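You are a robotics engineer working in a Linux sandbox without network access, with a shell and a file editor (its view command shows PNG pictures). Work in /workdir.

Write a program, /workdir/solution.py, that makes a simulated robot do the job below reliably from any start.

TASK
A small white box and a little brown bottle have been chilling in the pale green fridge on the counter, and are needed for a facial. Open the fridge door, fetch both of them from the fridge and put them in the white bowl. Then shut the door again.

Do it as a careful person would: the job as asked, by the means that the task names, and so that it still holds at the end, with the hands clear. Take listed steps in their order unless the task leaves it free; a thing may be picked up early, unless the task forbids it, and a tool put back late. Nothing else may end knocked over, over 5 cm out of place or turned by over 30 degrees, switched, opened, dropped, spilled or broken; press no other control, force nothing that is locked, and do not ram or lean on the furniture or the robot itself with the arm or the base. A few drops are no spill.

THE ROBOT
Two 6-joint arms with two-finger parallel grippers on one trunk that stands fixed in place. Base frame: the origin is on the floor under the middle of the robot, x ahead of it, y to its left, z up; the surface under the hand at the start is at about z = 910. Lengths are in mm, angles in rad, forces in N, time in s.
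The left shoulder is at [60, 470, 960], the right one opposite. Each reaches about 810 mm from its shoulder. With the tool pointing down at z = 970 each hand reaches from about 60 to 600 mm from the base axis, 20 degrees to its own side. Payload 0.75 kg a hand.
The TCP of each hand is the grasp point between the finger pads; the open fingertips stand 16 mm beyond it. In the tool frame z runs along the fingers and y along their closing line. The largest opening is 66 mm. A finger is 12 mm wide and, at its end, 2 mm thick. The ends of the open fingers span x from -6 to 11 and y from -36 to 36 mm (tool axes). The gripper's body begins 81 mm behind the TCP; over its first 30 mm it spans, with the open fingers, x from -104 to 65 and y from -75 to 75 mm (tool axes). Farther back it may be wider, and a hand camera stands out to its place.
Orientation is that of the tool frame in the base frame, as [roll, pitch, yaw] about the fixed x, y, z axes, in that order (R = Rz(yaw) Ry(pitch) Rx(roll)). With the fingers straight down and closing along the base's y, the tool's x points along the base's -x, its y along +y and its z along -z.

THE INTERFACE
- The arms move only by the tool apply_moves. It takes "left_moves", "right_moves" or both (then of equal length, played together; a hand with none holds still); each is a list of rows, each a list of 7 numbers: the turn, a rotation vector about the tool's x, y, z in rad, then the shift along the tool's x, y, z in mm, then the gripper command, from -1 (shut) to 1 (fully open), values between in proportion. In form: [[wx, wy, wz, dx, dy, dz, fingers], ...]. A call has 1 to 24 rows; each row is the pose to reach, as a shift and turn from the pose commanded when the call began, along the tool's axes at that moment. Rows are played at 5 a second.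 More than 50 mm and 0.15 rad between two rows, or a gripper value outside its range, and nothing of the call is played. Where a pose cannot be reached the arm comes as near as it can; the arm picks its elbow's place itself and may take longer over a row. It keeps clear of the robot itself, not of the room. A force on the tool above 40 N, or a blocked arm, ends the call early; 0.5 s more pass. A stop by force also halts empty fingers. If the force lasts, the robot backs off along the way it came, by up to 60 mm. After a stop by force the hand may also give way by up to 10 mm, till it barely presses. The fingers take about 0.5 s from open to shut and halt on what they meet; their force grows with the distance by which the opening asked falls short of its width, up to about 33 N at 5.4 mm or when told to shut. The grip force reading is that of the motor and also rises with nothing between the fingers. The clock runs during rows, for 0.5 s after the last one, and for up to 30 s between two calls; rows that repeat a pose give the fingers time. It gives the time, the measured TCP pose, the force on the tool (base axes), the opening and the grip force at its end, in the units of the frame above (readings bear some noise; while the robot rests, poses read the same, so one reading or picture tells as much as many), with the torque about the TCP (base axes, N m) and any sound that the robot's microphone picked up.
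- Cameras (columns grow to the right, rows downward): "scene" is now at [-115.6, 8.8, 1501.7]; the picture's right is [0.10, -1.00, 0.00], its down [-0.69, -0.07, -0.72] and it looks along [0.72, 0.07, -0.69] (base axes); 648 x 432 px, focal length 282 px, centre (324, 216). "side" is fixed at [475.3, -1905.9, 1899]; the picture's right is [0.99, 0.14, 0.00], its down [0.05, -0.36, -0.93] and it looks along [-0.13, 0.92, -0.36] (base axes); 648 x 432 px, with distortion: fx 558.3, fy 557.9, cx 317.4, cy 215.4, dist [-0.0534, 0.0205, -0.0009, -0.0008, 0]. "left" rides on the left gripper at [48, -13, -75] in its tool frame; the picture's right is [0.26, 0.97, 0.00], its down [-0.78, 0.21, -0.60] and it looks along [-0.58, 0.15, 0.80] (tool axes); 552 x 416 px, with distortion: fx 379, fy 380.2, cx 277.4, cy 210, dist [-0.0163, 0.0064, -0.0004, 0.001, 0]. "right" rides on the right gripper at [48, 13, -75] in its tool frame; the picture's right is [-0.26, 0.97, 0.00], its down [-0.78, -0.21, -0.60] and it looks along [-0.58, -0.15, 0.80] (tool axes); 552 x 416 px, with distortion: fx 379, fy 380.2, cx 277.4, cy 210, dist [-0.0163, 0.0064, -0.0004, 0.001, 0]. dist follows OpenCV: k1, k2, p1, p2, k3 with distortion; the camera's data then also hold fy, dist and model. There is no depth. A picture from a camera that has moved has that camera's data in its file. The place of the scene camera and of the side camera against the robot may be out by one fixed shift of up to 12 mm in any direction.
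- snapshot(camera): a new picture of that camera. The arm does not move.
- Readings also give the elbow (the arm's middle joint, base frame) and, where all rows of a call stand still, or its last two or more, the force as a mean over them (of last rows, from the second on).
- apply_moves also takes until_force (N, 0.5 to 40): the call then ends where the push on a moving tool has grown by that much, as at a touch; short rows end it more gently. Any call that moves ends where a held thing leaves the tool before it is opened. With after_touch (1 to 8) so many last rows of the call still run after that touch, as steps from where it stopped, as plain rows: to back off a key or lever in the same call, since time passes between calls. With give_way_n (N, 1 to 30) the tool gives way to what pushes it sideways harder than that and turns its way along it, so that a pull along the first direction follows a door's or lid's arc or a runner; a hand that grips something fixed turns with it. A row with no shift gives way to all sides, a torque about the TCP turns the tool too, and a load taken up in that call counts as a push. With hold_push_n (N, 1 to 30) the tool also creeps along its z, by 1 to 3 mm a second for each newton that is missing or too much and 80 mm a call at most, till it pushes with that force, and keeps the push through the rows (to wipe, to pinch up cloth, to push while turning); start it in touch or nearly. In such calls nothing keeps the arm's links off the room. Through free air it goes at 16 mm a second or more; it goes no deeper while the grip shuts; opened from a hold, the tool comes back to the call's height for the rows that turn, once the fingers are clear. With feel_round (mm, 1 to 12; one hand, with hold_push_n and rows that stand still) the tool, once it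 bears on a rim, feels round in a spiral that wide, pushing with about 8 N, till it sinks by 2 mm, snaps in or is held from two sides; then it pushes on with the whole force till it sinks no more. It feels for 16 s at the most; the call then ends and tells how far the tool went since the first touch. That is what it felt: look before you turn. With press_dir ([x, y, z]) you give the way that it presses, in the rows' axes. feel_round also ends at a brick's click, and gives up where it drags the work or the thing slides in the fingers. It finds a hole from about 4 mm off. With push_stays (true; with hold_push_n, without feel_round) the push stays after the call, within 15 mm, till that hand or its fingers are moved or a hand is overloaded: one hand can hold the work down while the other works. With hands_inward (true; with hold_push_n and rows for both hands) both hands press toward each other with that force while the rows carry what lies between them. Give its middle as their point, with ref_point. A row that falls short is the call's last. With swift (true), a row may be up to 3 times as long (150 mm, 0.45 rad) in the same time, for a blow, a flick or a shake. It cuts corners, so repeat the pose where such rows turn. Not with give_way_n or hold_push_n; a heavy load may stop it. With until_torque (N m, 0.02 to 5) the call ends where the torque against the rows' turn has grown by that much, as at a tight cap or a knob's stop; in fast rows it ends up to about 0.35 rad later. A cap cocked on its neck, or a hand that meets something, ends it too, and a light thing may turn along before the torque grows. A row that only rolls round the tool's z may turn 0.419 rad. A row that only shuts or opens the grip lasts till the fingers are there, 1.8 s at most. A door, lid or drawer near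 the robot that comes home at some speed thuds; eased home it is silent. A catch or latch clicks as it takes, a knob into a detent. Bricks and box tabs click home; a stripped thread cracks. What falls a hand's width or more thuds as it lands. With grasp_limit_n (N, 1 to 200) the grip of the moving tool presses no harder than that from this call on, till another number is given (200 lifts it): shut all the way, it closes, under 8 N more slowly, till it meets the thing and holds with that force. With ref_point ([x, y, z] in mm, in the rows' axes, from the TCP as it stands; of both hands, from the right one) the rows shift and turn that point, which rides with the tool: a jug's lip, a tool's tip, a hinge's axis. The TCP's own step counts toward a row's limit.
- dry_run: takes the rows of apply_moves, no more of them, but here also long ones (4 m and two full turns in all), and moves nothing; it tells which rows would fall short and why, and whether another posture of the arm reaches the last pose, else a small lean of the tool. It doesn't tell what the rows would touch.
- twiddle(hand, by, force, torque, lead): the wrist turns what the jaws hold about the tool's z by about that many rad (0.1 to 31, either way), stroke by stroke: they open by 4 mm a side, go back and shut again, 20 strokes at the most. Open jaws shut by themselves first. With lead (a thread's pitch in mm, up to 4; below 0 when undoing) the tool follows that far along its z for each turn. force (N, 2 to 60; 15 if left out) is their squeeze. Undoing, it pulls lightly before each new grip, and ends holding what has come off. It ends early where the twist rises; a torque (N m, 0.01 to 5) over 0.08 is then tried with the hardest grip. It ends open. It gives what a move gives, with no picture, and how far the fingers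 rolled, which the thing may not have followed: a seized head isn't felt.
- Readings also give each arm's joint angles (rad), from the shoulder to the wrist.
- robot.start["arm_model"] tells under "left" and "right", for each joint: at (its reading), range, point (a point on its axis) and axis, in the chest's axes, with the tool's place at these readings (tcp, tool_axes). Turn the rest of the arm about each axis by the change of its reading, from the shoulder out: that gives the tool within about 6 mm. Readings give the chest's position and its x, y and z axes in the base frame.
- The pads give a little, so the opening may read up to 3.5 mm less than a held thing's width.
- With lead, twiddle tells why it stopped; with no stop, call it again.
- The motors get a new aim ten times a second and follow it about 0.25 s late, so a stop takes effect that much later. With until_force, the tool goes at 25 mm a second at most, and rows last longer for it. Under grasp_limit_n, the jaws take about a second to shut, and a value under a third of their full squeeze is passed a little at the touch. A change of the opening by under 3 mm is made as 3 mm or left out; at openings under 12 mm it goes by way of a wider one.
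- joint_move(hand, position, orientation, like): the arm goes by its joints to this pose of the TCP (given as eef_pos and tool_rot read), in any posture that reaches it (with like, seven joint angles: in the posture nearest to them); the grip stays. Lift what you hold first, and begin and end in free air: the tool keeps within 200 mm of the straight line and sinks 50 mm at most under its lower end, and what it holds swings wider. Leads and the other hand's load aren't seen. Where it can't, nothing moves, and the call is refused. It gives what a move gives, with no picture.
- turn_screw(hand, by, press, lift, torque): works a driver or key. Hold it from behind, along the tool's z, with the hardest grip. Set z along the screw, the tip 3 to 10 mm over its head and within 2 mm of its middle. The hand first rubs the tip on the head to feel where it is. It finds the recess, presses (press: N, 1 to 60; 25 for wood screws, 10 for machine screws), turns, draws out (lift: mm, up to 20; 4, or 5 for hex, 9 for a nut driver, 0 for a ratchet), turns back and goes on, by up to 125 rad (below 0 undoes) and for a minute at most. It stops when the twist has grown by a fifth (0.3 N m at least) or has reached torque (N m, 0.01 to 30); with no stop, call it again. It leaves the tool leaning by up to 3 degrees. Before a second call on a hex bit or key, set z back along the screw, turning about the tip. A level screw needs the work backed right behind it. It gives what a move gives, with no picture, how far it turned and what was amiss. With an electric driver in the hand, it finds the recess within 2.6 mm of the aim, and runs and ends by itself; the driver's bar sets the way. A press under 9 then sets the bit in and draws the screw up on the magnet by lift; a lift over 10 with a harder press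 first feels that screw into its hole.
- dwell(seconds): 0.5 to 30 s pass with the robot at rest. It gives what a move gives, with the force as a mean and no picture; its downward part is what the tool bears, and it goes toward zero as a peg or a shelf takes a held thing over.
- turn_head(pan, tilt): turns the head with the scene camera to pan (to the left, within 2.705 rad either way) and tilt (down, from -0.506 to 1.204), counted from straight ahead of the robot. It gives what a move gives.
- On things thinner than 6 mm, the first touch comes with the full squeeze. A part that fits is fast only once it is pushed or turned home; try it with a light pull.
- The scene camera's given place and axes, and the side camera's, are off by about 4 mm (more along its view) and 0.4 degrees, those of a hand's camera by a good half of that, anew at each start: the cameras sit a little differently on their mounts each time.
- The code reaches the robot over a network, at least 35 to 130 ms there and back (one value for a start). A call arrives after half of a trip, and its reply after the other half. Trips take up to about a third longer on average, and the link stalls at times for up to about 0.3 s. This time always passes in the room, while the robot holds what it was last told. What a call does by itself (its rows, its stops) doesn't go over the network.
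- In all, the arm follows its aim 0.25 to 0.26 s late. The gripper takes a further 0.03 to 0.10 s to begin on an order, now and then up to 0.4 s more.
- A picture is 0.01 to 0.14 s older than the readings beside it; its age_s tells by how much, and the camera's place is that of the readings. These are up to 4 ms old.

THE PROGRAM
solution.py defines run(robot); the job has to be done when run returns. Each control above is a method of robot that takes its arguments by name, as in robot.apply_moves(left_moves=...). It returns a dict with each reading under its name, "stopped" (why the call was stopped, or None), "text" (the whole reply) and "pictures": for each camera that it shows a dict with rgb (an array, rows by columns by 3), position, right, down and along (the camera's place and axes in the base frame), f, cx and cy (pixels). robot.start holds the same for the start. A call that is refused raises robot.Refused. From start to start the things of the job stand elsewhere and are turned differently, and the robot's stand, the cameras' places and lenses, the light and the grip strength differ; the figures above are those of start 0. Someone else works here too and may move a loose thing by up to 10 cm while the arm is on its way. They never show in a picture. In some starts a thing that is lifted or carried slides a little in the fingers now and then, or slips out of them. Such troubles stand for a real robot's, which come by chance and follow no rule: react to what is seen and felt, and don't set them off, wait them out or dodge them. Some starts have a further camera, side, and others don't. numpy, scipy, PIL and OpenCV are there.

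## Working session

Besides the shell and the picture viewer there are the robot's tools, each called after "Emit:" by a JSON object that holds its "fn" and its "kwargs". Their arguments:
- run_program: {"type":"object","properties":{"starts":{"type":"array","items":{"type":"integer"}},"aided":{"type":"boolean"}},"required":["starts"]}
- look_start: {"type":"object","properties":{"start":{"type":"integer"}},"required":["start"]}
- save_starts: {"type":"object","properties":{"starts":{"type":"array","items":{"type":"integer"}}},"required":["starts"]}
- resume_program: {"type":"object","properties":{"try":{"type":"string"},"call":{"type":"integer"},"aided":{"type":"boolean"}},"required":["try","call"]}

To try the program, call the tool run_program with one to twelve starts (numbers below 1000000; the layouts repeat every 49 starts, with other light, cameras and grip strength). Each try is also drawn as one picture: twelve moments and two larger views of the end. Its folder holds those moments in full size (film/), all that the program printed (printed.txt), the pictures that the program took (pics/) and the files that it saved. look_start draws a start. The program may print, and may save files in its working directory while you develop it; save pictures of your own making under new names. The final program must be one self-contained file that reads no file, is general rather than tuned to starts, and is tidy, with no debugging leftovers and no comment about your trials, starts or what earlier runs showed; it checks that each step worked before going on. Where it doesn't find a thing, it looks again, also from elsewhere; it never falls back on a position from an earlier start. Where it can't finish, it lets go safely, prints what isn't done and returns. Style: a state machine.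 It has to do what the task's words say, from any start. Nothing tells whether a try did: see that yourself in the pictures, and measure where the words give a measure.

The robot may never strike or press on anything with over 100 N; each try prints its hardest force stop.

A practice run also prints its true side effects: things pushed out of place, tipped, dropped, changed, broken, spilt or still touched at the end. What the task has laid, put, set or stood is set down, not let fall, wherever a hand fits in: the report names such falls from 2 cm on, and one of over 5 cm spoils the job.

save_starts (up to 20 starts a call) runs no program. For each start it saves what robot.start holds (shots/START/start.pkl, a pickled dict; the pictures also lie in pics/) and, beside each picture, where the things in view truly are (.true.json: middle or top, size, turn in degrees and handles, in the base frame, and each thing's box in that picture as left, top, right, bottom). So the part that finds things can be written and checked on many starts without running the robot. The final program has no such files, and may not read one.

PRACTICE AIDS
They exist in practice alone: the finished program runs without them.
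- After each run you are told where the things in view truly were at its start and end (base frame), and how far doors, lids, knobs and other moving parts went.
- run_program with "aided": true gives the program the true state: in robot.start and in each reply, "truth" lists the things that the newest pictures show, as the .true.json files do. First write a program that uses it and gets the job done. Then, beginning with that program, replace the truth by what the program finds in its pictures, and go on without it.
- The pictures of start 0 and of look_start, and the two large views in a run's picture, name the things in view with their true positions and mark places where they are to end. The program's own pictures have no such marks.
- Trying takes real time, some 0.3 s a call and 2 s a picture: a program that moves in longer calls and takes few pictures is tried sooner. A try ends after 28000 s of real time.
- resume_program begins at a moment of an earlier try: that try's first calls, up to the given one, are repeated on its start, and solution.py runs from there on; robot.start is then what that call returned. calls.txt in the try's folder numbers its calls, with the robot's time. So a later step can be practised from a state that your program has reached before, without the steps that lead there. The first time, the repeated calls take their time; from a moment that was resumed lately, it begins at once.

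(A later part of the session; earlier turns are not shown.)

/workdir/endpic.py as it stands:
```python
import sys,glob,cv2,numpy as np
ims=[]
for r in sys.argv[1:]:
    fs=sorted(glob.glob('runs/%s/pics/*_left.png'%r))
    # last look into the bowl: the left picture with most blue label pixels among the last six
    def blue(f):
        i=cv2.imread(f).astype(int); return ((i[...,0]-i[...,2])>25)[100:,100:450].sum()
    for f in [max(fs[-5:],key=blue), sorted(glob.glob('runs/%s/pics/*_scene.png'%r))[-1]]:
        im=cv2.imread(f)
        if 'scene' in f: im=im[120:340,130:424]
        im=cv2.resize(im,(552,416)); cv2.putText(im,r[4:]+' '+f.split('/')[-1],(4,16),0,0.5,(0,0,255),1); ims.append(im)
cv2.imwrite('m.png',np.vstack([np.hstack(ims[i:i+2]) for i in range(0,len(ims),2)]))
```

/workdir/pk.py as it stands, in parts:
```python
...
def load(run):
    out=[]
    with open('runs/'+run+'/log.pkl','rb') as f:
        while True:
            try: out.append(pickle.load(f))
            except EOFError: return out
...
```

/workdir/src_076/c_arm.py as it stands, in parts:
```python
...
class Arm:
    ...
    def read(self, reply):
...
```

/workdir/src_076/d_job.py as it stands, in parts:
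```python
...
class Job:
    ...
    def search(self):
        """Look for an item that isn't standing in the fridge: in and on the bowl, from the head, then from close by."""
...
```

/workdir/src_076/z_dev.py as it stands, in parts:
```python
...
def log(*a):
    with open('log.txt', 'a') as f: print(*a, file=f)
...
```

View /workdir/m.png

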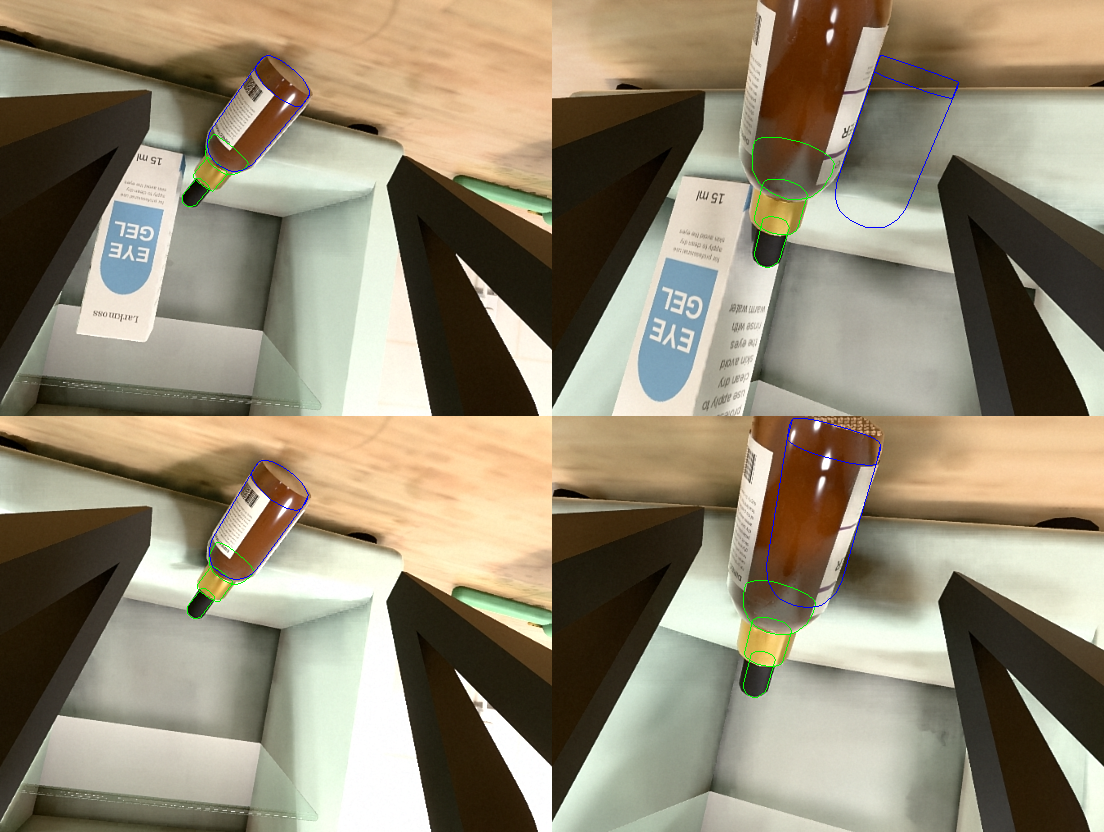

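```bash
cd /workdir && cat > t80.py <<'E'
# collect close views of fallen bottles with truth
import glob,re,pickle,numpy as np
def arrs(l): return [np.array([float(x) for x in a.split()]) for a in re.findall(r'\[([^\]]*)\]',l)]
out=[]
for f in sorted(glob.glob('runs/0[3-7]*_start*/log.txt')):
    want={};it=None;k=0;shift=None
    L=open(f).read().split('\n')
    for i,l in enumerate(L):
        if l.startswith('   plan '): it=l.split()[1];k=0;pl=l
        if l.startswith('   spot_bowl'): shift=arrs(l)[0]
        if 'pick.look SNAP left' in l and it=='bottle':
            m=re.search(r'bottle \[[^\]]*\] \S+ (\d+)\|',l)
            k+=1
            if m and int(m.group(1))>25: want[int(l.split()[0])]=(k,pl,L[i+1],shift)
    if not want: continue
    fp=open(f[:-3]+'pkl','rb')
    while True:
        try: tag,cam,d=pickle.load(fp)
        except Exception: break
        if d['n'] in want:
            out.append((f[5:-8],d['n'],*want[d['n']],d['pictures']['left'],d['arms']['left'],d['TR']['bottle']))
pickle.dump(out,open('fallen.pkl','wb'))
for o in out: print(o[0],o[1],o[2],o[3][15:42],o[4][:75],o[8]['centre'],o[8].get('tilt'))
E
python3 t80.py | cut -c1-170
```

```text
031_start127 95 1 merit -15.4 -160 35.0 room     item [  2.4 -14.8 -19.6] [-7.1  0.3 -6.9] q0.42 [440.0, -79.0, 924.0] 90
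031_start127 127 1 merit -15.5 -160 35.0 room     item [  2.8 -12.9 -17.7] [-4.3  5.7 -7.3] q0.39 [440.0, -79.0, 924.0] 90
031_start127 159 1 merit -15.6 -160 35.0 room     item [  2.5 -13.2 -17.9] [-6.9 -1.2 -6.9] q0.38 [440.0, -79.0, 924.0] 90
035_start23 100 1 merit 6.2 10 30.0 room 16 s    item [-7.7 -2.8  5.8] [-6.6  5.4  6.1] q0.59 [498.0, 36.0, 924.0] 90
035_start23 103 2 merit 6.2 10 30.0 room 16 s    item [-9.1 -0.1  3.9] [-6.6  6.1  5.5] q0.61 [498.0, 36.0, 924.0] 90
035_start23 105 3 merit 6.2 10 30.0 room 16 s    item [-8.2  1.3  3.1] [-5.2  0.7  5.9] q0.56 [498.0, 36.0, 924.0] 90
035_start45 101 1 merit -21.3 -150 35.0 room     item [5.6 0.2 2.9] [ 3.5 -5.8  2.7] q0.50 [465.0, 90.0, 924.0] 90
035_start45 104 2 merit -21.3 -150 35.0 room     item [5.1 0.9 1. ] [ 1.3 -7.6 -4.2] q0.38 [465.0, 90.0, 924.0] 90
035_start45 108 3 merit -21.3 -150 35.0 room     item [ 1.4 -0.7  2.3] [-0.3 10.3 11.9] q0.45 [465.0, 90.0, 924.0] 90
035_start45 127 1 merit -21.4 -150 40.0 room     item [ 3.3 -0.8  5.2] [0.7 2.9 2.5] q0.55 [465.0, 90.0, 924.0] 90
035_start45 129 2 merit -21.4 -150 40.0 room     item [ 3.9 -0.1  2.9] [ 5.1 18.7 16.4] q0.52 [465.0, 90.0, 924.0] 90
035_start45 133 3 merit -21.4 -150 40.0 room     item [ 0.2 -2.2  5. ] [11.4 24.6 24.3] q0.51 [465.0, 90.0, 924.0] 90
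035_start45 152 1 merit -29.8 160 12.5 room 1    item [-5.8  9.9 -7.1] [  8.6   2.4 -20.2] q0.29 [465.0, 90.0, 924.0] 90
035_start45 176 1 merit -34.1 -175 45.0 room     item [-56.1 -33.1   3.3] [-4.  10.   9.9] q0.58 [465.0, 90.0, 924.0] 90
035_start45 178 2 merit -34.1 -175 45.0 room     item [-58.8 -34.1   5.7] [-0.1 16.2  9.6] q0.54 [465.0, 90.0, 924.0] 90
035_start45 181 3 merit -34.1 -175 45.0 room     item [-60.  -34.8   5.4] [-4.1 22.  -0.3] q0.52 [465.0, 90.0, 924.0] 90
035_start45 200 1 merit -29.8 160 12.5 room 1    item [-7.7 11.4 -3.6] [  9.4   3.4 -20.1] q0.31 [465.0, 90.0, 924.0] 90
035_start45 223 1 merit -34.6 165 45.0 room 5    item [-55.6 -29.3   2.7] [ 1.3 12.4 -7.4] q0.58 [465.0, 90.0, 924.0] 90
035_start45 225 2 merit -34.6 165 45.0 room 5    item [-57.7 -29.3   3.6] [-0.4 10.5 -3.9] q0.54 [465.0, 90.0, 924.0] 90
035_start45 228 3 merit -34.6 165 45.0 room 5    item [-54.3 -28.8   0.6] [-1.3  0.9 -2.9] q0.56 [465.0, 90.0, 924.0] 90
036_start23 99 1 merit 6.7 5 40.0 room 16 st    item [-3.4 -6.9  2.5] [-5.9  5.2  3.6] q0.63 [512.0, 51.0, 924.0] 90
036_start23 102 2 merit 6.7 5 40.0 room 16 st    item [-7.6 -0.4  3.4] [-7.7  7.1  3. ] q0.54 [512.0, 51.0, 924.0] 90
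036_start23 105 3 merit 6.7 5 40.0 room 16 st    item [-6.7  1.   2. ] [-5.6  6.2  3.5] q0.52 [512.0, 51.0, 924.0] 90
036_start45 110 1 merit 6.1 -10 40.0 room 16     item [-28.9   1.6  -1.4] [ -1.4   1.  -11.3] q0.61 [426.0, 160.0, 924.0] 90
036_start45 114 2 merit 6.1 -10 40.0 room 16     item [-27.2   1.   -0.1] [-6.  -2.8 -9.8] q0.62 [426.0, 160.0, 924.0] 90
036_start45 118 3 merit 6.1 -10 40.0 room 16     item [-28.    1.4  -1.1] [ -1.2  -0.8 -10.3] q0.61 [426.0, 160.0, 924.0] 90
036_start45 146 1 merit 6.2 -10 45.0 room 16     item [-28.1   7.1   0.6] [  3.1   6.9 -20.8] q0.50 [426.0, 164.0, 924.0] 90
036_start45 150 2 merit 6.2 -10 45.0 room 16     item [-27.8   6.1  -0.3] [  4.3   5.1 -19.3] q0.61 [426.0, 164.0, 924.0] 90
036_start45 154 3 merit 6.2 -10 45.0 room 16     item [-25.7   5.2  -1. ] [ -1.2  -1.5 -17.9] q0.63 [426.0, 164.0, 924.0] 90
043_start394 87 1 merit -30.7 -5.0 30.0 0.0 r    item [13.5 27.2 25.1] [-1.9  0.1 -0. ] q0.25 [412.0, 24.0, 924.0] 90
043_start394 104 1 merit 7.7 0.0 45.0 0.0 room    item [ 1.4  0.3 20. ] [-3.6 -7.6 -7.7] q0.63 [412.0, 24.0, 924.0] 90
043_start394 108 2 merit 7.7 0.0 45.0 0.0 room    item [-3.5 -1.4 15.9] [-8.5 -8.6 -7. ] q0.65 [412.0, 24.0, 924.0] 90
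043_start394 112 3 merit 7.7 0.0 45.0 0.0 room    item [-6.5 -3.4 14.9] [-9.7 -7.5 -7.4] q0.59 [412.0, 24.0, 924.0] 90
044_start15 121 1 merit -12.4 -180.0 40.0 0.0    item [-1.7 16.7  0. ] [ 0.9  2.  -9.3] q0.69 [468.0, -70.0, 924.0] 90
044_start15 124 2 merit -12.4 -180.0 40.0 0.0    item [-2.1 17.   1. ] [  1.    2.  -11.9] q0.76 [468.0, -70.0, 924.0] 90
044_start15 127 3 merit -12.4 -180.0 40.0 0.0    item [-1.5 17.1  0.4] [  1.4   1.3 -11.9] q0.80 [468.0, -70.0, 924.0] 90
044_start16 101 1 merit 7.7 0.0 45.0 0.0 room    item [10.7 -9.7 -4. ] [ 0.3 -3.1 -0.8] q0.67 [420.0, 64.0, 924.0] 90
044_start16 105 2 merit 7.7 0.0 45.0 0.0 room    item [  7.4 -12.8  -2.6] [ 7.3  0.2 -1.4] q0.61 [420.0, 64.0, 924.0] 90
044_start16 107 3 merit 7.7 0.0 45.0 0.0 room    item [  6.7 -11.8  -3. ] [ 5.9  0.2 -1.7] q0.58 [420.0, 64.0, 924.0] 90
044_start244 140 1 merit -1.1 30.0 40.0 0.0 ro    item [  2.7  15.1 -13.2] [ 1.   0.1 -0. ] q0.61 [460.0, 179.0, 924.0] 90
044_start244 144 2 merit -1.1 30.0 40.0 0.0 ro    item [-0.1 10.3 -7.8] [-5.   1.1  2. ] q0.56 [460.0, 179.0, 924.0] 90
044_start244 148 3 merit -1.1 30.0 40.0 0.0 ro    item [-0.1  9.3 -6.6] [-0.1  3.   2.3] q0.53 [460.0, 179.0, 924.0] 90
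044_start36 101 1 merit 7.7 0.0 45.0 0.0 room    item [  8.8  -6.8 -11.9] [5.4 3.7 2.9] q0.68 [481.0, 80.0, 924.0] 90
044_start36 104 2 merit 7.7 0.0 45.0 0.0 room    item [ 7.4 -8.8 -7.2] [11.5  4.3  2. ] q0.61 [481.0, 80.0, 924.0] 90
044_start36 107 3 merit 7.7 0.0 45.0 0.0 room    item [ 8.1 -8.2 -6.7] [6.8 4.6 2.4] q0.57 [481.0, 80.0, 924.0] 90
044_start4 102 1 merit -13.9 170.0 32.5 0.0     item [ 11.1 -17.8  16. ] [ -3.6   3.8 -15.8] q0.28 [469.0, 85.0, 924.0] 90
044_start4 139 1 merit -3.8 20.0 30.0 -15.0     item [0.8 2.6 0.2] [-0.7  6.7  8.3] q0.61 [469.0, 85.0, 924.0] 90
044_start4 142 2 merit -3.8 20.0 30.0 -15.0     item [-5.1  7.   6.4] [-4.1  5.4  5.9] q0.58 [469.0, 85.0, 924.0] 90
044_start4 144 3 merit -3.8 20.0 30.0 -15.0     item [-6.6  8.2  7.7] [-3.8 12.1  2.8] q0.54 [469.0, 85.0, 924.0] 90
044_start44 101 1 merit 6.0 10.0 32.5 0.0 roo    item [1.6 5.6 2.8] [-5.2 -2.2  6.6] q0.68 [401.0, 7.0, 924.0] 90
044_start44 104 2 merit 6.0 10.0 32.5 0.0 roo    item [0.4 4.6 3.9] [-11.5  -1.3   6. ] q0.65 [401.0, 7.0, 924.0] 90
044_start44 108 3 merit 6.0 10.0 32.5 0.0 roo    item [0.9 3.8 2.8] [-18.5   0.9   5.4] q0.64 [401.0, 7.0, 924.0] 90
044_start45 102 1 merit 7.7 0.0 45.0 0.0 room    item [-7.8 -1.4  4.4] [-2.5 -5.8 -7.9] q0.69 [345.0, 75.0, 924.0] 90
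044_start45 106 2 merit 7.7 0.0 45.0 0.0 room    item [-12.2  -3.4   4.1] [ 2.3 -3.  -7.6] q0.64 [345.0, 75.0, 924.0] 90
044_start45 110 3 merit 7.7 0.0 45.0 0.0 room    item [-13.8  -3.9   4.1] [-2.6 -4.8 -7.9] q0.63 [345.0, 75.0, 924.0] 90
044_start8 109 1 merit 7.7 0.0 45.0 0.0 room    item [-10.   36.3 -13.1] [ 3.1 13.8  5.8] q0.59 [560.0, 215.0, 924.0] 90
044_start8 112 2 merit 7.7 0.0 45.0 0.0 room    item [-13.8  34.4  -9.8] [-1.3 14.7  9.6] q0.55 [560.0, 215.0, 924.0] 90
044_start8 114 3 merit 7.7 0.0 45.0 0.0 room    item [-15.3  33.3  -8.2] [ 1.3 22.8 21.3] q0.50 [560.0, 215.0, 924.0] 90
044_start8 135 1 merit 7.7 0.0 45.0 0.0 room    item [  1.9  35.7 -18.6] [-2.1 12.6  7.2] q0.53 [563.0, 215.0, 924.0] 90
044_start8 138 2 merit 7.7 0.0 45.0 0.0 room    item [ -8.2  32.8 -12. ] [-1.1 13.8 12.2] q0.46 [563.0, 215.0, 924.0] 90
044_start8 141 3 merit 7.7 0.0 45.0 0.0 room    item [-13.8  31.7  -8.6] [ 0.7 23.2 24.9] q0.54 [563.0, 215.0, 924.0] 90
044_start8 159 1 merit 7.7 0.0 45.0 0.0 room    item [-10.8  35.5 -15.8] [ 3.3 12.3 -3.2] q0.36 [566.0, 216.0, 924.0] 90
044_start8 162 2 merit 7.7 0.0 45.0 0.0 room    item [-19.5  38.7  -9.5] [ 6.8 15.9  8.2] q0.36 [566.0, 216.0, 924.0] 90
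044_start8 164 3 merit 7.7 0.0 45.0 0.0 room    item [-14.7  34.9 -11.7] [ 3.6 26.  18.4] q0.39 [566.0, 216.0, 924.0] 90
044_start8 182 1 merit -12.3 -180.0 45.0 0.0    item [ 24.2  65.2 -13.4] [-6.5 11.5 21.6] q0.40 [577.0, 223.0, 924.0] 90
044_start8 185 2 merit -12.3 -180.0 45.0 0.0    item [ 26.3  77.3 -11.3] [ 0.7  5.9 52.1] q0.58 [577.0, 223.0, 924.0] 90
044_start8 189 3 merit -12.3 -180.0 45.0 0.0    item [ 21.5  75.2 -11.5] [ 9.3  6.4 59.1] q0.58 [577.0, 228.0, 924.0] 90
045_start15 121 1 merit -29.5 -180.0 22.5 15.    item [-15.4   9.5   7.6] [-1.   0.3 10.2] q0.66 [463.0, 4.0, 924.0] 90
045_start15 125 2 merit -29.5 -180.0 22.5 15.    item [-13.3   7.9   2.2] [ 2.8  3.6 12.5] q0.64 [463.0, 4.0, 924.0] 90
045_start15 128 3 merit -29.5 -180.0 22.5 15.    item [-13.7   7.1   3.8] [-3.1  5.5 11.4] q0.61 [463.0, 4.0, 924.0] 90
045_start21 102 1 merit 7.7 0.0 45.0 0.0 room    item [-3.3 -1.4 -0.5] [-7.7  8.9 -0.7] q0.55 [467.0, 135.0, 924.0] 90
045_start21 106 2 merit 7.7 0.0 45.0 0.0 room    item [-5.9 -2.8 -0.4] [-12.2   0.8  14.3] q0.43 [467.0, 135.0, 924.0] 90
045_start21 110 3 merit 7.7 0.0 45.0 0.0 room    item [-9.9 -1.6 -0.8] [-6.3  9.3 26.8] q0.29 [467.0, 135.0, 924.0] 90
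045_start21 134 1 merit -21.0 -5.0 55.0 0.0 r    item [14.6 36.2  9.6] [-6.2 -0.1 11.8] q0.27 [467.0, 135.0, 924.0] 90
045_start21 169 1 merit 7.7 0.0 45.0 0.0 room    item [-4.3 -1.8  0.3] [-2.2  7.  13.1] q0.55 [467.0, 135.0, 924.0] 90
045_start21 173 2 merit 7.7 0.0 45.0 0.0 room    item [-1.5 15.3 -6.4] [-6.1  9.2 18.2] q0.31 [467.0, 135.0, 924.0] 90
045_start21 189 1 merit 15.6 40.0 35.0 0.0 ro    item [ 46.7   9.3 -33.5] [-3.3  8.8 -0.4] q0.38 [467.0, 135.0, 924.0] 90
045_start8 105 1 merit 7.7 0.0 45.0 0.0 room    item [  1.   41.2 -11.7] [ 0.1 -0.3  9.3] q0.79 [451.0, 170.0, 924.0] 90
045_start8 108 2 merit 7.7 0.0 45.0 0.0 room    item [-3.1 36.8 -9. ] [0.5 0.9 9.1] q0.70 [451.0, 170.0, 924.0] 90
045_start8 110 3 merit 7.7 0.0 45.0 0.0 room    item [-1.4 36.2 -8.1] [-7.9 -2.4  8.8] q0.64 [451.0, 170.0, 924.0] 90
046_start11 103 1 merit 4.7 -20.0 45.0 0.0 ro    item [ -8.2  23.1 -23.7] [-6.6 -1.3  5.2] q0.65 [382.0, -34.0, 924.0] 90
046_start11 106 2 merit 4.7 -20.0 45.0 0.0 ro    item [ -8.4  19.9 -18.3] [-1.7  2.3  5. ] q0.61 [382.0, -34.0, 924.0] 90
046_start11 108 3 merit 4.7 -20.0 45.0 0.0 ro    item [ -7.2  18.9 -16.3] [-2.9  1.2  5.1] q0.64 [382.0, -34.0, 924.0] 90
046_start19 110 1 merit -12.3 -180.0 45.0 0.0    item [43.2 29.2 -2.4] [-6.7 -8.5 16.4] q0.76 [446.0, 216.0, 924.0] 90
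046_start19 113 2 merit -12.3 -180.0 45.0 0.0    item [32.4 22.  -1.4] [ 0.9  2.9 16.9] q0.69 [446.0, 216.0, 924.0] 90
046_start19 116 3 merit -12.3 -180.0 45.0 0.0    item [36.1 21.3  4.8] [  2.7 -11.6  11.3] q0.62 [446.0, 216.0, 924.0] 90
046_start21 103 1 merit -12.3 -180.0 45.0 0.0    item [47.8 18.7  6.5] [-0.6 -0.1 24.2] q0.76 [476.0, 123.0, 924.0] 90
046_start21 106 2 merit -12.3 -180.0 45.0 0.0    item [50.4 22.8  3.7] [-5.7  0.6 30.2] q0.71 [476.0, 123.0, 924.0] 90
046_start21 108 3 merit -12.3 -180.0 45.0 0.0    item [51.5 22.4  3.5] [ 2.5  0.4 29. ] q0.64 [476.0, 123.0, 924.0] 90
046_start27 102 1 merit -13.8 -170.0 45.0 0.0    item [ 14.1 -10.9  17.1] [-7.4  3.7 12.8] q0.81 [396.0, -41.0, 924.0] 90
046_start27 105 2 merit -13.8 -170.0 45.0 0.0    item [-0.6 -0.2 12.2] [-0.3 -3.2 13.1] q0.58 [396.0, -41.0, 924.0] 90
046_start27 108 3 merit -13.8 -170.0 45.0 0.0    item [ 2.8 -2.1  9.9] [-11.2   1.6   7.6] q0.61 [396.0, -41.0, 924.0] 90
046_start36 147 1 merit -23.4 -150.0 45.0 15.    item [ 29.7 -21.6   2.4] [-1.2 -0.7 20.3] q0.78 [623.0, 64.0, 972.0] 90
046_start36 151 2 merit -23.4 -150.0 45.0 15.    item [ 29.9 -29.   -3.6] [-0.5  0.5 18.4] q0.66 [623.0, 64.0, 972.0] 90
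046_start36 153 3 merit -23.4 -150.0 45.0 15.    item [ 29.2 -30.9  -2.2] [-5.3  4.8 16.7] q0.62 [624.0, 63.0, 972.0] 90
046_start46 100 1 merit 7.7 0.0 30.0 0.0 room    item [ 14.2  -0.9 -10.6] [-2.6  2.7 -5.4] q0.65 [408.0, 25.0, 924.0] 90
046_start46 103 2 merit 7.7 0.0 30.0 0.0 room    item [11.6  2.5 -5. ] [ 5.5 -5.3 -5.4] q0.57 [408.0, 25.0, 924.0] 90
046_start46 105 3 merit 7.7 0.0 30.0 0.0 room    item [11.8  2.4 -4.3] [ 1.1  3.2 -5.1] q0.57 [408.0, 25.0, 924.0] 90
047_start15 178 1 merit -41.7 -30.0 45.0 15.0    item [-13.3   4.4   0.3] [ -3.7   0.8 -10.8] q0.66 [407.0, 126.0, 924.0] 90
047_start15 181 2 merit -41.7 -30.0 45.0 15.0    item [-11.   11.5   1.3] [ -0.7  -6.  -12.1] q0.52 [407.0, 126.0, 924.0] 90
047_start15 184 3 merit -41.7 -30.0 45.0 15.0    item [-6.8 12.6  3.1] [-4.6  3.  -6.3] q0.56 [407.0, 126.0, 924.0] 90
047_start27 118 1 merit -31.2 -150.0 30.0 15.    item [-22.   41.2  -2.5] [ -6.4  -3.1 -16.6] q0.52 [459.0, -22.0, 924.0] 90
047_start27 122 2 merit -31.2 -150.0 30.0 15.    item [-11.3  50.1  -1.3] [  1.1  -5.1 -10.9] q0.48 [459.0, -22.0, 924.0] 90
047_start27 125 3 merit -31.2 -150.0 30.0 15.    item [-5.8 47.5 -1.1] [  0.7  -4.3 -10.2] q0.47 [459.0, -22.0, 924.0] 90
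047_start27 180 1 merit -63.0 -150.0 30.0 15.    item [ 1.3  6.6 -9.6] [ 4.4  0.7 14.3] q0.59 [457.0, -39.0, 924.0] 90
047_start27 183 2 merit -63.0 -150.0 30.0 15.    item [-2.7  4.8 -9.8] [ 0.2  5.3 12.6] q0.64 [457.0, -39.0, 924.0] 90
047_start27 185 3 merit -63.0 -150.0 30.0 15.    item [-0.6  5.3 -7.6] [ 1.6 -0.9 13.6] q0.57 [458.0, -40.0, 924.0] 90
047_start27 207 1 merit -63.5 -150.0 30.0 15.    item [-10.4   6.8  -7.9] [6.  1.8 6.7] q0.44 [456.0, -50.0, 924.0] 90
047_start27 210 2 merit -63.5 -150.0 30.0 15.    item [  0.7   6.2 -11.6] [ 4.6 -0.9 17.7] q0.51 [456.0, -50.0, 924.0] 90
047_start27 212 3 merit -63.5 -150.0 30.0 15.    item [-1.2  5.8 -7.6] [ 0.2 -0.1 16.9] q0.49 [456.0, -50.0, 924.0] 90
047_start27 234 1 merit -22.8 -150.0 40.0 0.0    item [ 5.  11.6 -8. ] [2.3 0.6 3.8] q0.62 [455.0, -56.0, 924.0] 90
047_start27 237 2 merit -22.8 -150.0 40.0 0.0    item [-0.3  7.8 -3. ] [-1.4  4.4  0.6] q0.52 [455.0, -56.0, 924.0] 90
047_start27 241 3 merit -22.8 -150.0 40.0 0.0    item [ 1.4  5.8 -2.3] [ 1.3 -0.7  1.4] q0.52 [454.0, -59.0, 924.0] 90
047_start3 103 1 merit 7.2 0.0 40.0 0.0 room    item [ 8.  -2.2  5.5] [-4.5 11.  22.4] q0.54 [426.0, 119.0, 924.0] 90
047_start3 105 2 merit 7.2 0.0 40.0 0.0 room    item [9.5 1.5 0.7] [-13.4  13.8  18.3] q0.32 [426.0, 119.0, 924.0] 90
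047_start3 181 1 merit 5.5 -15.0 45.0 0.0 ro    item [ 4.2 -7.   7.7] [-4.  11.4 -8.5] q0.52 [426.0, 119.0, 924.0] 90
047_start3 185 2 merit 5.5 -15.0 45.0 0.0 ro    item [ 4.6 -6.4  6.6] [-12.    5.5 -10.7] q0.48 [426.0, 119.0, 924.0] 90
047_start3 189 3 merit 5.5 -15.0 45.0 0.0 ro    item [10.7  0.7  0.4] [-5.2  8.  -4.1] q0.46 [426.0, 119.0, 924.0] 90
047_start3 227 1 merit -12.3 -180.0 45.0 0.0    item [59.4 21.8  9.9] [  4.5   3.3 -18. ] q0.55 [429.0, 123.0, 924.0] 90
047_start3 231 2 merit -12.3 -180.0 45.0 0.0    item [60.6 24.6  5.9] [ -6.6  -3.1 -19.7] q0.59 [429.0, 123.0, 924.0] 90
047_start3 235 3 merit -12.3 -180.0 45.0 0.0    item [61.3 24.7  4.3] [  0.7   0.5 -21.1] q0.61 [429.0, 123.0, 924.0] 90
047_start30 102 1 merit 5.5 15.0 45.0 0.0 roo    item [  5.3 -14.6   2.2] [-3.  -3.8  5.8] q0.79 [381.0, -74.0, 924.0] 90
047_start30 105 2 merit 5.5 15.0 45.0 0.0 roo    item [  5.  -10.4   3.1] [-1.1  5.6  5.7] q0.64 [381.0, -74.0, 924.0] 90
047_start30 107 3 merit 5.5 15.0 45.0 0.0 roo    item [ 4.9 -7.4  3.6] [-0.7  0.3  6.6] q0.57 [381.0, -74.0, 924.0] 90
047_start36 106 1 merit 3.2 30.0 30.0 0.0 roo    item [  5.2 -14.    0.9] [ 1.5 -7.7 -0.3] q0.67 [505.0, 153.0, 924.0] 90
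047_start36 109 2 merit 3.2 30.0 30.0 0.0 roo    item [  5.5 -14.1   1.7] [-6.  -0.8 -0.1] q0.63 [505.0, 153.0, 924.0] 90
047_start36 112 3 merit 3.2 30.0 30.0 0.0 roo    item [  6.4 -12.6   1.4] [-1.1 -4.8  0.5] q0.56 [505.0, 153.0, 924.0] 90
047_start5 102 1 merit 4.7 -20.0 45.0 0.0 ro    item [16.8 17.7 -7.4] [-3.  -4.2  4.8] q0.67 [375.0, -10.0, 924.0] 90
047_start5 105 2 merit 4.7 -20.0 45.0 0.0 ro    item [10.  12.8 -4.9] [0.2 1.  3.8] q0.62 [375.0, -10.0, 924.0] 90
047_start5 109 3 merit 4.7 -20.0 45.0 0.0 ro    item [12.1 13.2 -4.2] [4.2 1.2 4.4] q0.65 [375.0, -10.0, 924.0] 90
052_start17 105 1 merit 7.7 0.0 45.0 0.0 room    item [18.6 -9.4 -1.5] [ 0.9 -2.6 -5.3] q0.65 [488.0, 58.0, 924.0] 90
052_start17 109 2 merit 7.7 0.0 45.0 0.0 room    item [ 13.9 -13.   -0.7] [-2.6 -2.8 -4.7] q0.63 [488.0, 58.0, 924.0] 90
052_start17 112 3 merit 7.7 0.0 45.0 0.0 room    item [ 12.8 -13.7  -0.5] [-4.  -2.9 -5.1] q0.64 [488.0, 58.0, 924.0] 90
052_start2 96 1 merit 7.7 0.0 45.0 0.0 room    item [ 8.2 -9.5 18. ] [ 6.9 -4.6  3.9] q0.73 [422.0, -18.0, 924.0] 90
052_start2 99 2 merit 7.7 0.0 45.0 0.0 room    item [ 1.9 -9.3 14.7] [ 6.9 -4.4  3.7] q0.59 [422.0, -18.0, 924.0] 90
052_start2 102 3 merit 7.7 0.0 45.0 0.0 room    item [ -1.7 -11.5  14. ] [ 6.7 -3.4  3.3] q0.61 [422.0, -18.0, 924.0] 90
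052_start2 127 1 merit 6.2 -10.0 45.0 0.0 ro    item [  2.9 -14.   17. ] [ 1.  -5.9  1.6] q0.71 [406.0, -45.0, 924.0] 90
052_start2 130 2 merit 6.2 -10.0 45.0 0.0 ro    item [ -2.3 -13.3  15. ] [-3.1 -7.3  0.6] q0.65 [406.0, -45.0, 924.0] 90
052_start2 133 3 merit 6.2 -10.0 45.0 0.0 ro    item [ -4.8 -15.   13.5] [-1.4 -5.8  0.1] q0.60 [406.0, -45.0, 924.0] 90
052_start33 100 1 merit 7.7 0.0 45.0 0.0 room    item [12.3  9.8  0.6] [-3.8 -1.4  7.5] q0.79 [434.0, 47.0, 924.0] 90
052_start33 103 2 merit 7.7 0.0 45.0 0.0 room    item [6.9 9.8 2.4] [-8.5  0.2  6.5] q0.64 [434.0, 47.0, 924.0] 90
052_start33 105 3 merit 7.7 0.0 45.0 0.0 room    item [5.7 8.4 2.5] [ 7.2 -2.9  6.9] q0.67 [434.0, 47.0, 924.0] 90
052_start40 125 1 merit 6.2 -10.0 45.0 0.0 ro    item [ 2.9  3.4 -3.9] [ 2.  -3.6  3.6] q0.75 [531.0, 48.0, 925.0] 90
052_start40 128 2 merit 6.2 -10.0 45.0 0.0 ro    item [-0.7  4.7 -1.6] [-2.8 -3.6  2. ] q0.61 [531.0, 48.0, 925.0] 90
052_start40 131 3 merit 6.2 -10.0 45.0 0.0 ro    item [-1.2  4.8 -1.2] [ 4.6 -1.1  1.8] q0.60 [531.0, 48.0, 925.0] 90
052_start5 98 1 merit 7.7 0.0 45.0 0.0 room    item [18.1 12.2 -3.9] [-2.2 -2.1 -5.6] q0.67 [264.0, 124.0, 924.0] 90
052_start5 101 2 merit 7.7 0.0 45.0 0.0 room    item [14.1 10.  -1.7] [ 4.6 -4.4 -4.6] q0.64 [264.0, 124.0, 924.0] 90
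052_start5 104 3 merit 7.7 0.0 45.0 0.0 room    item [13.2  8.9 -2.6] [-4.   0.9 -5.5] q0.62 [264.0, 124.0, 924.0] 90
052_start9 105 1 merit -11.6 5.0 15.0 0.0 ro    item [ 8.2 -7.8  3.2] [-5.1 -3.5  3.1] q0.65 [483.0, 128.0, 924.0] 90
052_start9 109 2 merit -11.6 5.0 15.0 0.0 ro    item [ 6.4 -5.1  5.7] [-2.9 -8.7  3.9] q0.61 [483.0, 128.0, 924.0] 90
052_start9 111 3 merit -11.6 5.0 15.0 0.0 ro    item [ 6.5 -4.6  4.6] [-4.1 -9.4  3.5] q0.59 [483.0, 128.0, 924.0] 90
067_start3215 34 1 merit 3.2 -30.0 30.0 0.0 ro    item [ -7.9 -12.7  -1.8] [ -0.5   5.8 -14.6] q0.37 [386.0, 168.0, 924.0] 90
067_start3215 38 2 merit 3.2 -30.0 30.0 0.0 ro    item [ -8.5 -14.    0.8] [ 2.4  6.4 -0.8] q0.30 [386.0, 168.0, 924.0] 90
067_start3215 95 1 merit -19.0 -180.0 25.0 0.0    item [  1.6 -18.7  -3.8] [-9.6 -1.3 -9.7] q0.56 [386.0, 168.0, 924.0] 90
067_start3215 99 2 merit -19.0 -180.0 25.0 0.0    item [ -1.4 -16.8  -7.2] [-12.3  -0.9  -5.7] q0.56 [386.0, 168.0, 924.0] 90
067_start3215 101 3 merit -19.0 -180.0 25.0 0.0    item [ -2.7 -17.1   0.5] [-2.7  7.  -3.6] q0.56 [386.0, 168.0, 924.0] 90
068_start3222 100 1 merit -14.5 165.0 45.0 0.0     item [ 3.  15.9 14.7] [  6.3  -2.4 -11. ] q0.39 [460.0, 37.0, 952.0] 50
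068_start3222 104 2 merit -14.5 165.0 45.0 0.0     item [18.8 31.5  4. ] [ 2.7 -5.4  7.9] q0.27 [460.0, 37.0, 952.0] 50
068_start3222 119 1 merit -22.7 5.0 50.0 0.0 ro    item [-10.3  -8.   -1.7] [-3.   9.6 -0.4] q0.35 [460.0, 36.0, 951.0] 50
068_start3222 187 1 merit -21.8 5.0 50.0 0.0 ro    item [-10.   -7.8  -1.9] [-1.8  9.6 -0.4] q0.34 [460.0, 36.0, 951.0] 50
068_start3222 224 1 merit -14.5 165.0 45.0 0.0     item [ 0.4 15.7 16.4] [  5.5  -1.4 -10.3] q0.38 [460.0, 36.0, 951.0] 50
068_start3222 228 2 merit -14.5 165.0 45.0 0.0     item [-4.8 12.9 17.1] [  1.1   0.9 -17.7] q0.27 [460.0, 36.0, 951.0] 50
069_start3222 15 1 merit -12.8 170.0 45.0 0.0     item [ -5.5 -12.1   6.9] [ -1.5 -12.1  -0.8] q0.61 [460.0, 37.0, 952.0] 50
069_start3222 17 2 merit -12.8 170.0 45.0 0.0     item [-6.8 -8.8  4.2] [  2.9 -14.5   0.5] q0.44 [460.0, 37.0, 952.0] 50
069_start3222 20 3 merit -12.8 170.0 45.0 0.0     item [-11.1  -5.6  -4.3] [-0.1 -3.3  7.6] q0.33 [460.0, 37.0, 952.0] 50
075_start17 105 1 merit 7.0 -5.0 45.0 0.0 roo    item [ 14.  -12.9  -1.6] [ 4.9 -3.1 -1.4] q0.67 [482.0, -11.0, 924.0] 90
075_start17 109 2 merit 7.0 -5.0 45.0 0.0 roo    item [ 11.  -14.5  -0.8] [-7.4 -3.9 -1.9] q0.60 [482.0, -11.0, 924.0] 90
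075_start17 111 3 merit 7.0 -5.0 45.0 0.0 roo    item [  8.9 -14.9  -3.2] [ 0.2  1.2 -1. ] q0.60 [482.0, -11.0, 924.0] 90
075_start33 103 1 merit 4.7 -20.0 45.0 0.0 ro    item [13.7  4.3 -1.6] [ 6.3 -3.2 -4.3] q0.79 [476.0, -43.0, 924.0] 90
075_start33 106 2 merit 4.7 -20.0 45.0 0.0 ro    item [ 8.9  4.4 -1.2] [ 1.1 -3.  -4.3] q0.65 [476.0, -43.0, 924.0] 90
075_start33 108 3 merit 4.7 -20.0 45.0 0.0 ro    item [ 6.5  3.  -0.3] [ 6.4 -1.9 -4.8] q0.60 [476.0, -43.0, 924.0] 90
075_start9 105 1 merit 4.2 20.0 30.0 0.0 roo    item [ 4.5 -9.3  1. ] [-5.6 -2.6 -7.3] q0.69 [426.0, 75.0, 924.0] 90
075_start9 108 2 merit 4.2 20.0 30.0 0.0 roo    item [ 4.9 -8.1  2.4] [-9.1  2.1 -6.3] q0.64 [426.0, 75.0, 924.0] 90
075_start9 110 3 merit 4.2 20.0 30.0 0.0 roo    item [ 5.8 -7.4  1.6] [  2.8 -11.   -5.4] q0.60 [426.0, 75.0, 924.0] 90
076_start36 103 1 merit -29.4 -15.0 32.5 -15.    item [ 13.8 -17.5   9.2] [-3.9  6.5  6.5] q0.61 [549.0, 167.0, 924.0] 90
076_start36 107 2 merit -29.4 -15.0 32.5 -15.    item [ 10.6 -16.4   8.8] [-6.5  0.8  6.3] q0.51 [549.0, 167.0, 924.0] 90
076_start36 110 3 merit -29.4 -15.0 32.5 -15.    item [ 10.9 -14.7   8.6] [-6.8  2.1  6.6] q0.54 [549.0, 167.0, 924.0] 90
076_start47 102 1 merit -6.8 0.0 12.5 0.0 roo    item [-2.9 -3.5 -3.3] [ 3.9 -2.2  5.2] q0.59 [449.0, 98.0, 924.0] 90
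076_start47 106 2 merit -6.8 0.0 12.5 0.0 roo    item [-4.6 -2.  -1.3] [5.4 2.6 5.4] q0.57 [449.0, 98.0, 924.0] 90
076_start47 110 3 merit -6.8 0.0 12.5 0.0 roo    item [-5.  -1.7  0.1] [2.8 3.7 6.2] q0.58 [449.0, 98.0, 924.0] 90
```

```bash
cd /workdir && cp final_077.py solution.py && wc final_077.py && ls src && python3 endpic.py 077_start3260 && ls runs | tail -15
```

```text
 1522  9031 74448 final_077.py
a_head.py
b_vision.py
c_arm.py
d_job.py
z_dev.py
076_start45
076_start47
076_start5
077_start3236
077_start3240
077_start3244
077_start3248
077_start3252
077_start3256
077_start3260
077_start3264
077_start3268
077_start3272
077_start3276
077_start3280
```

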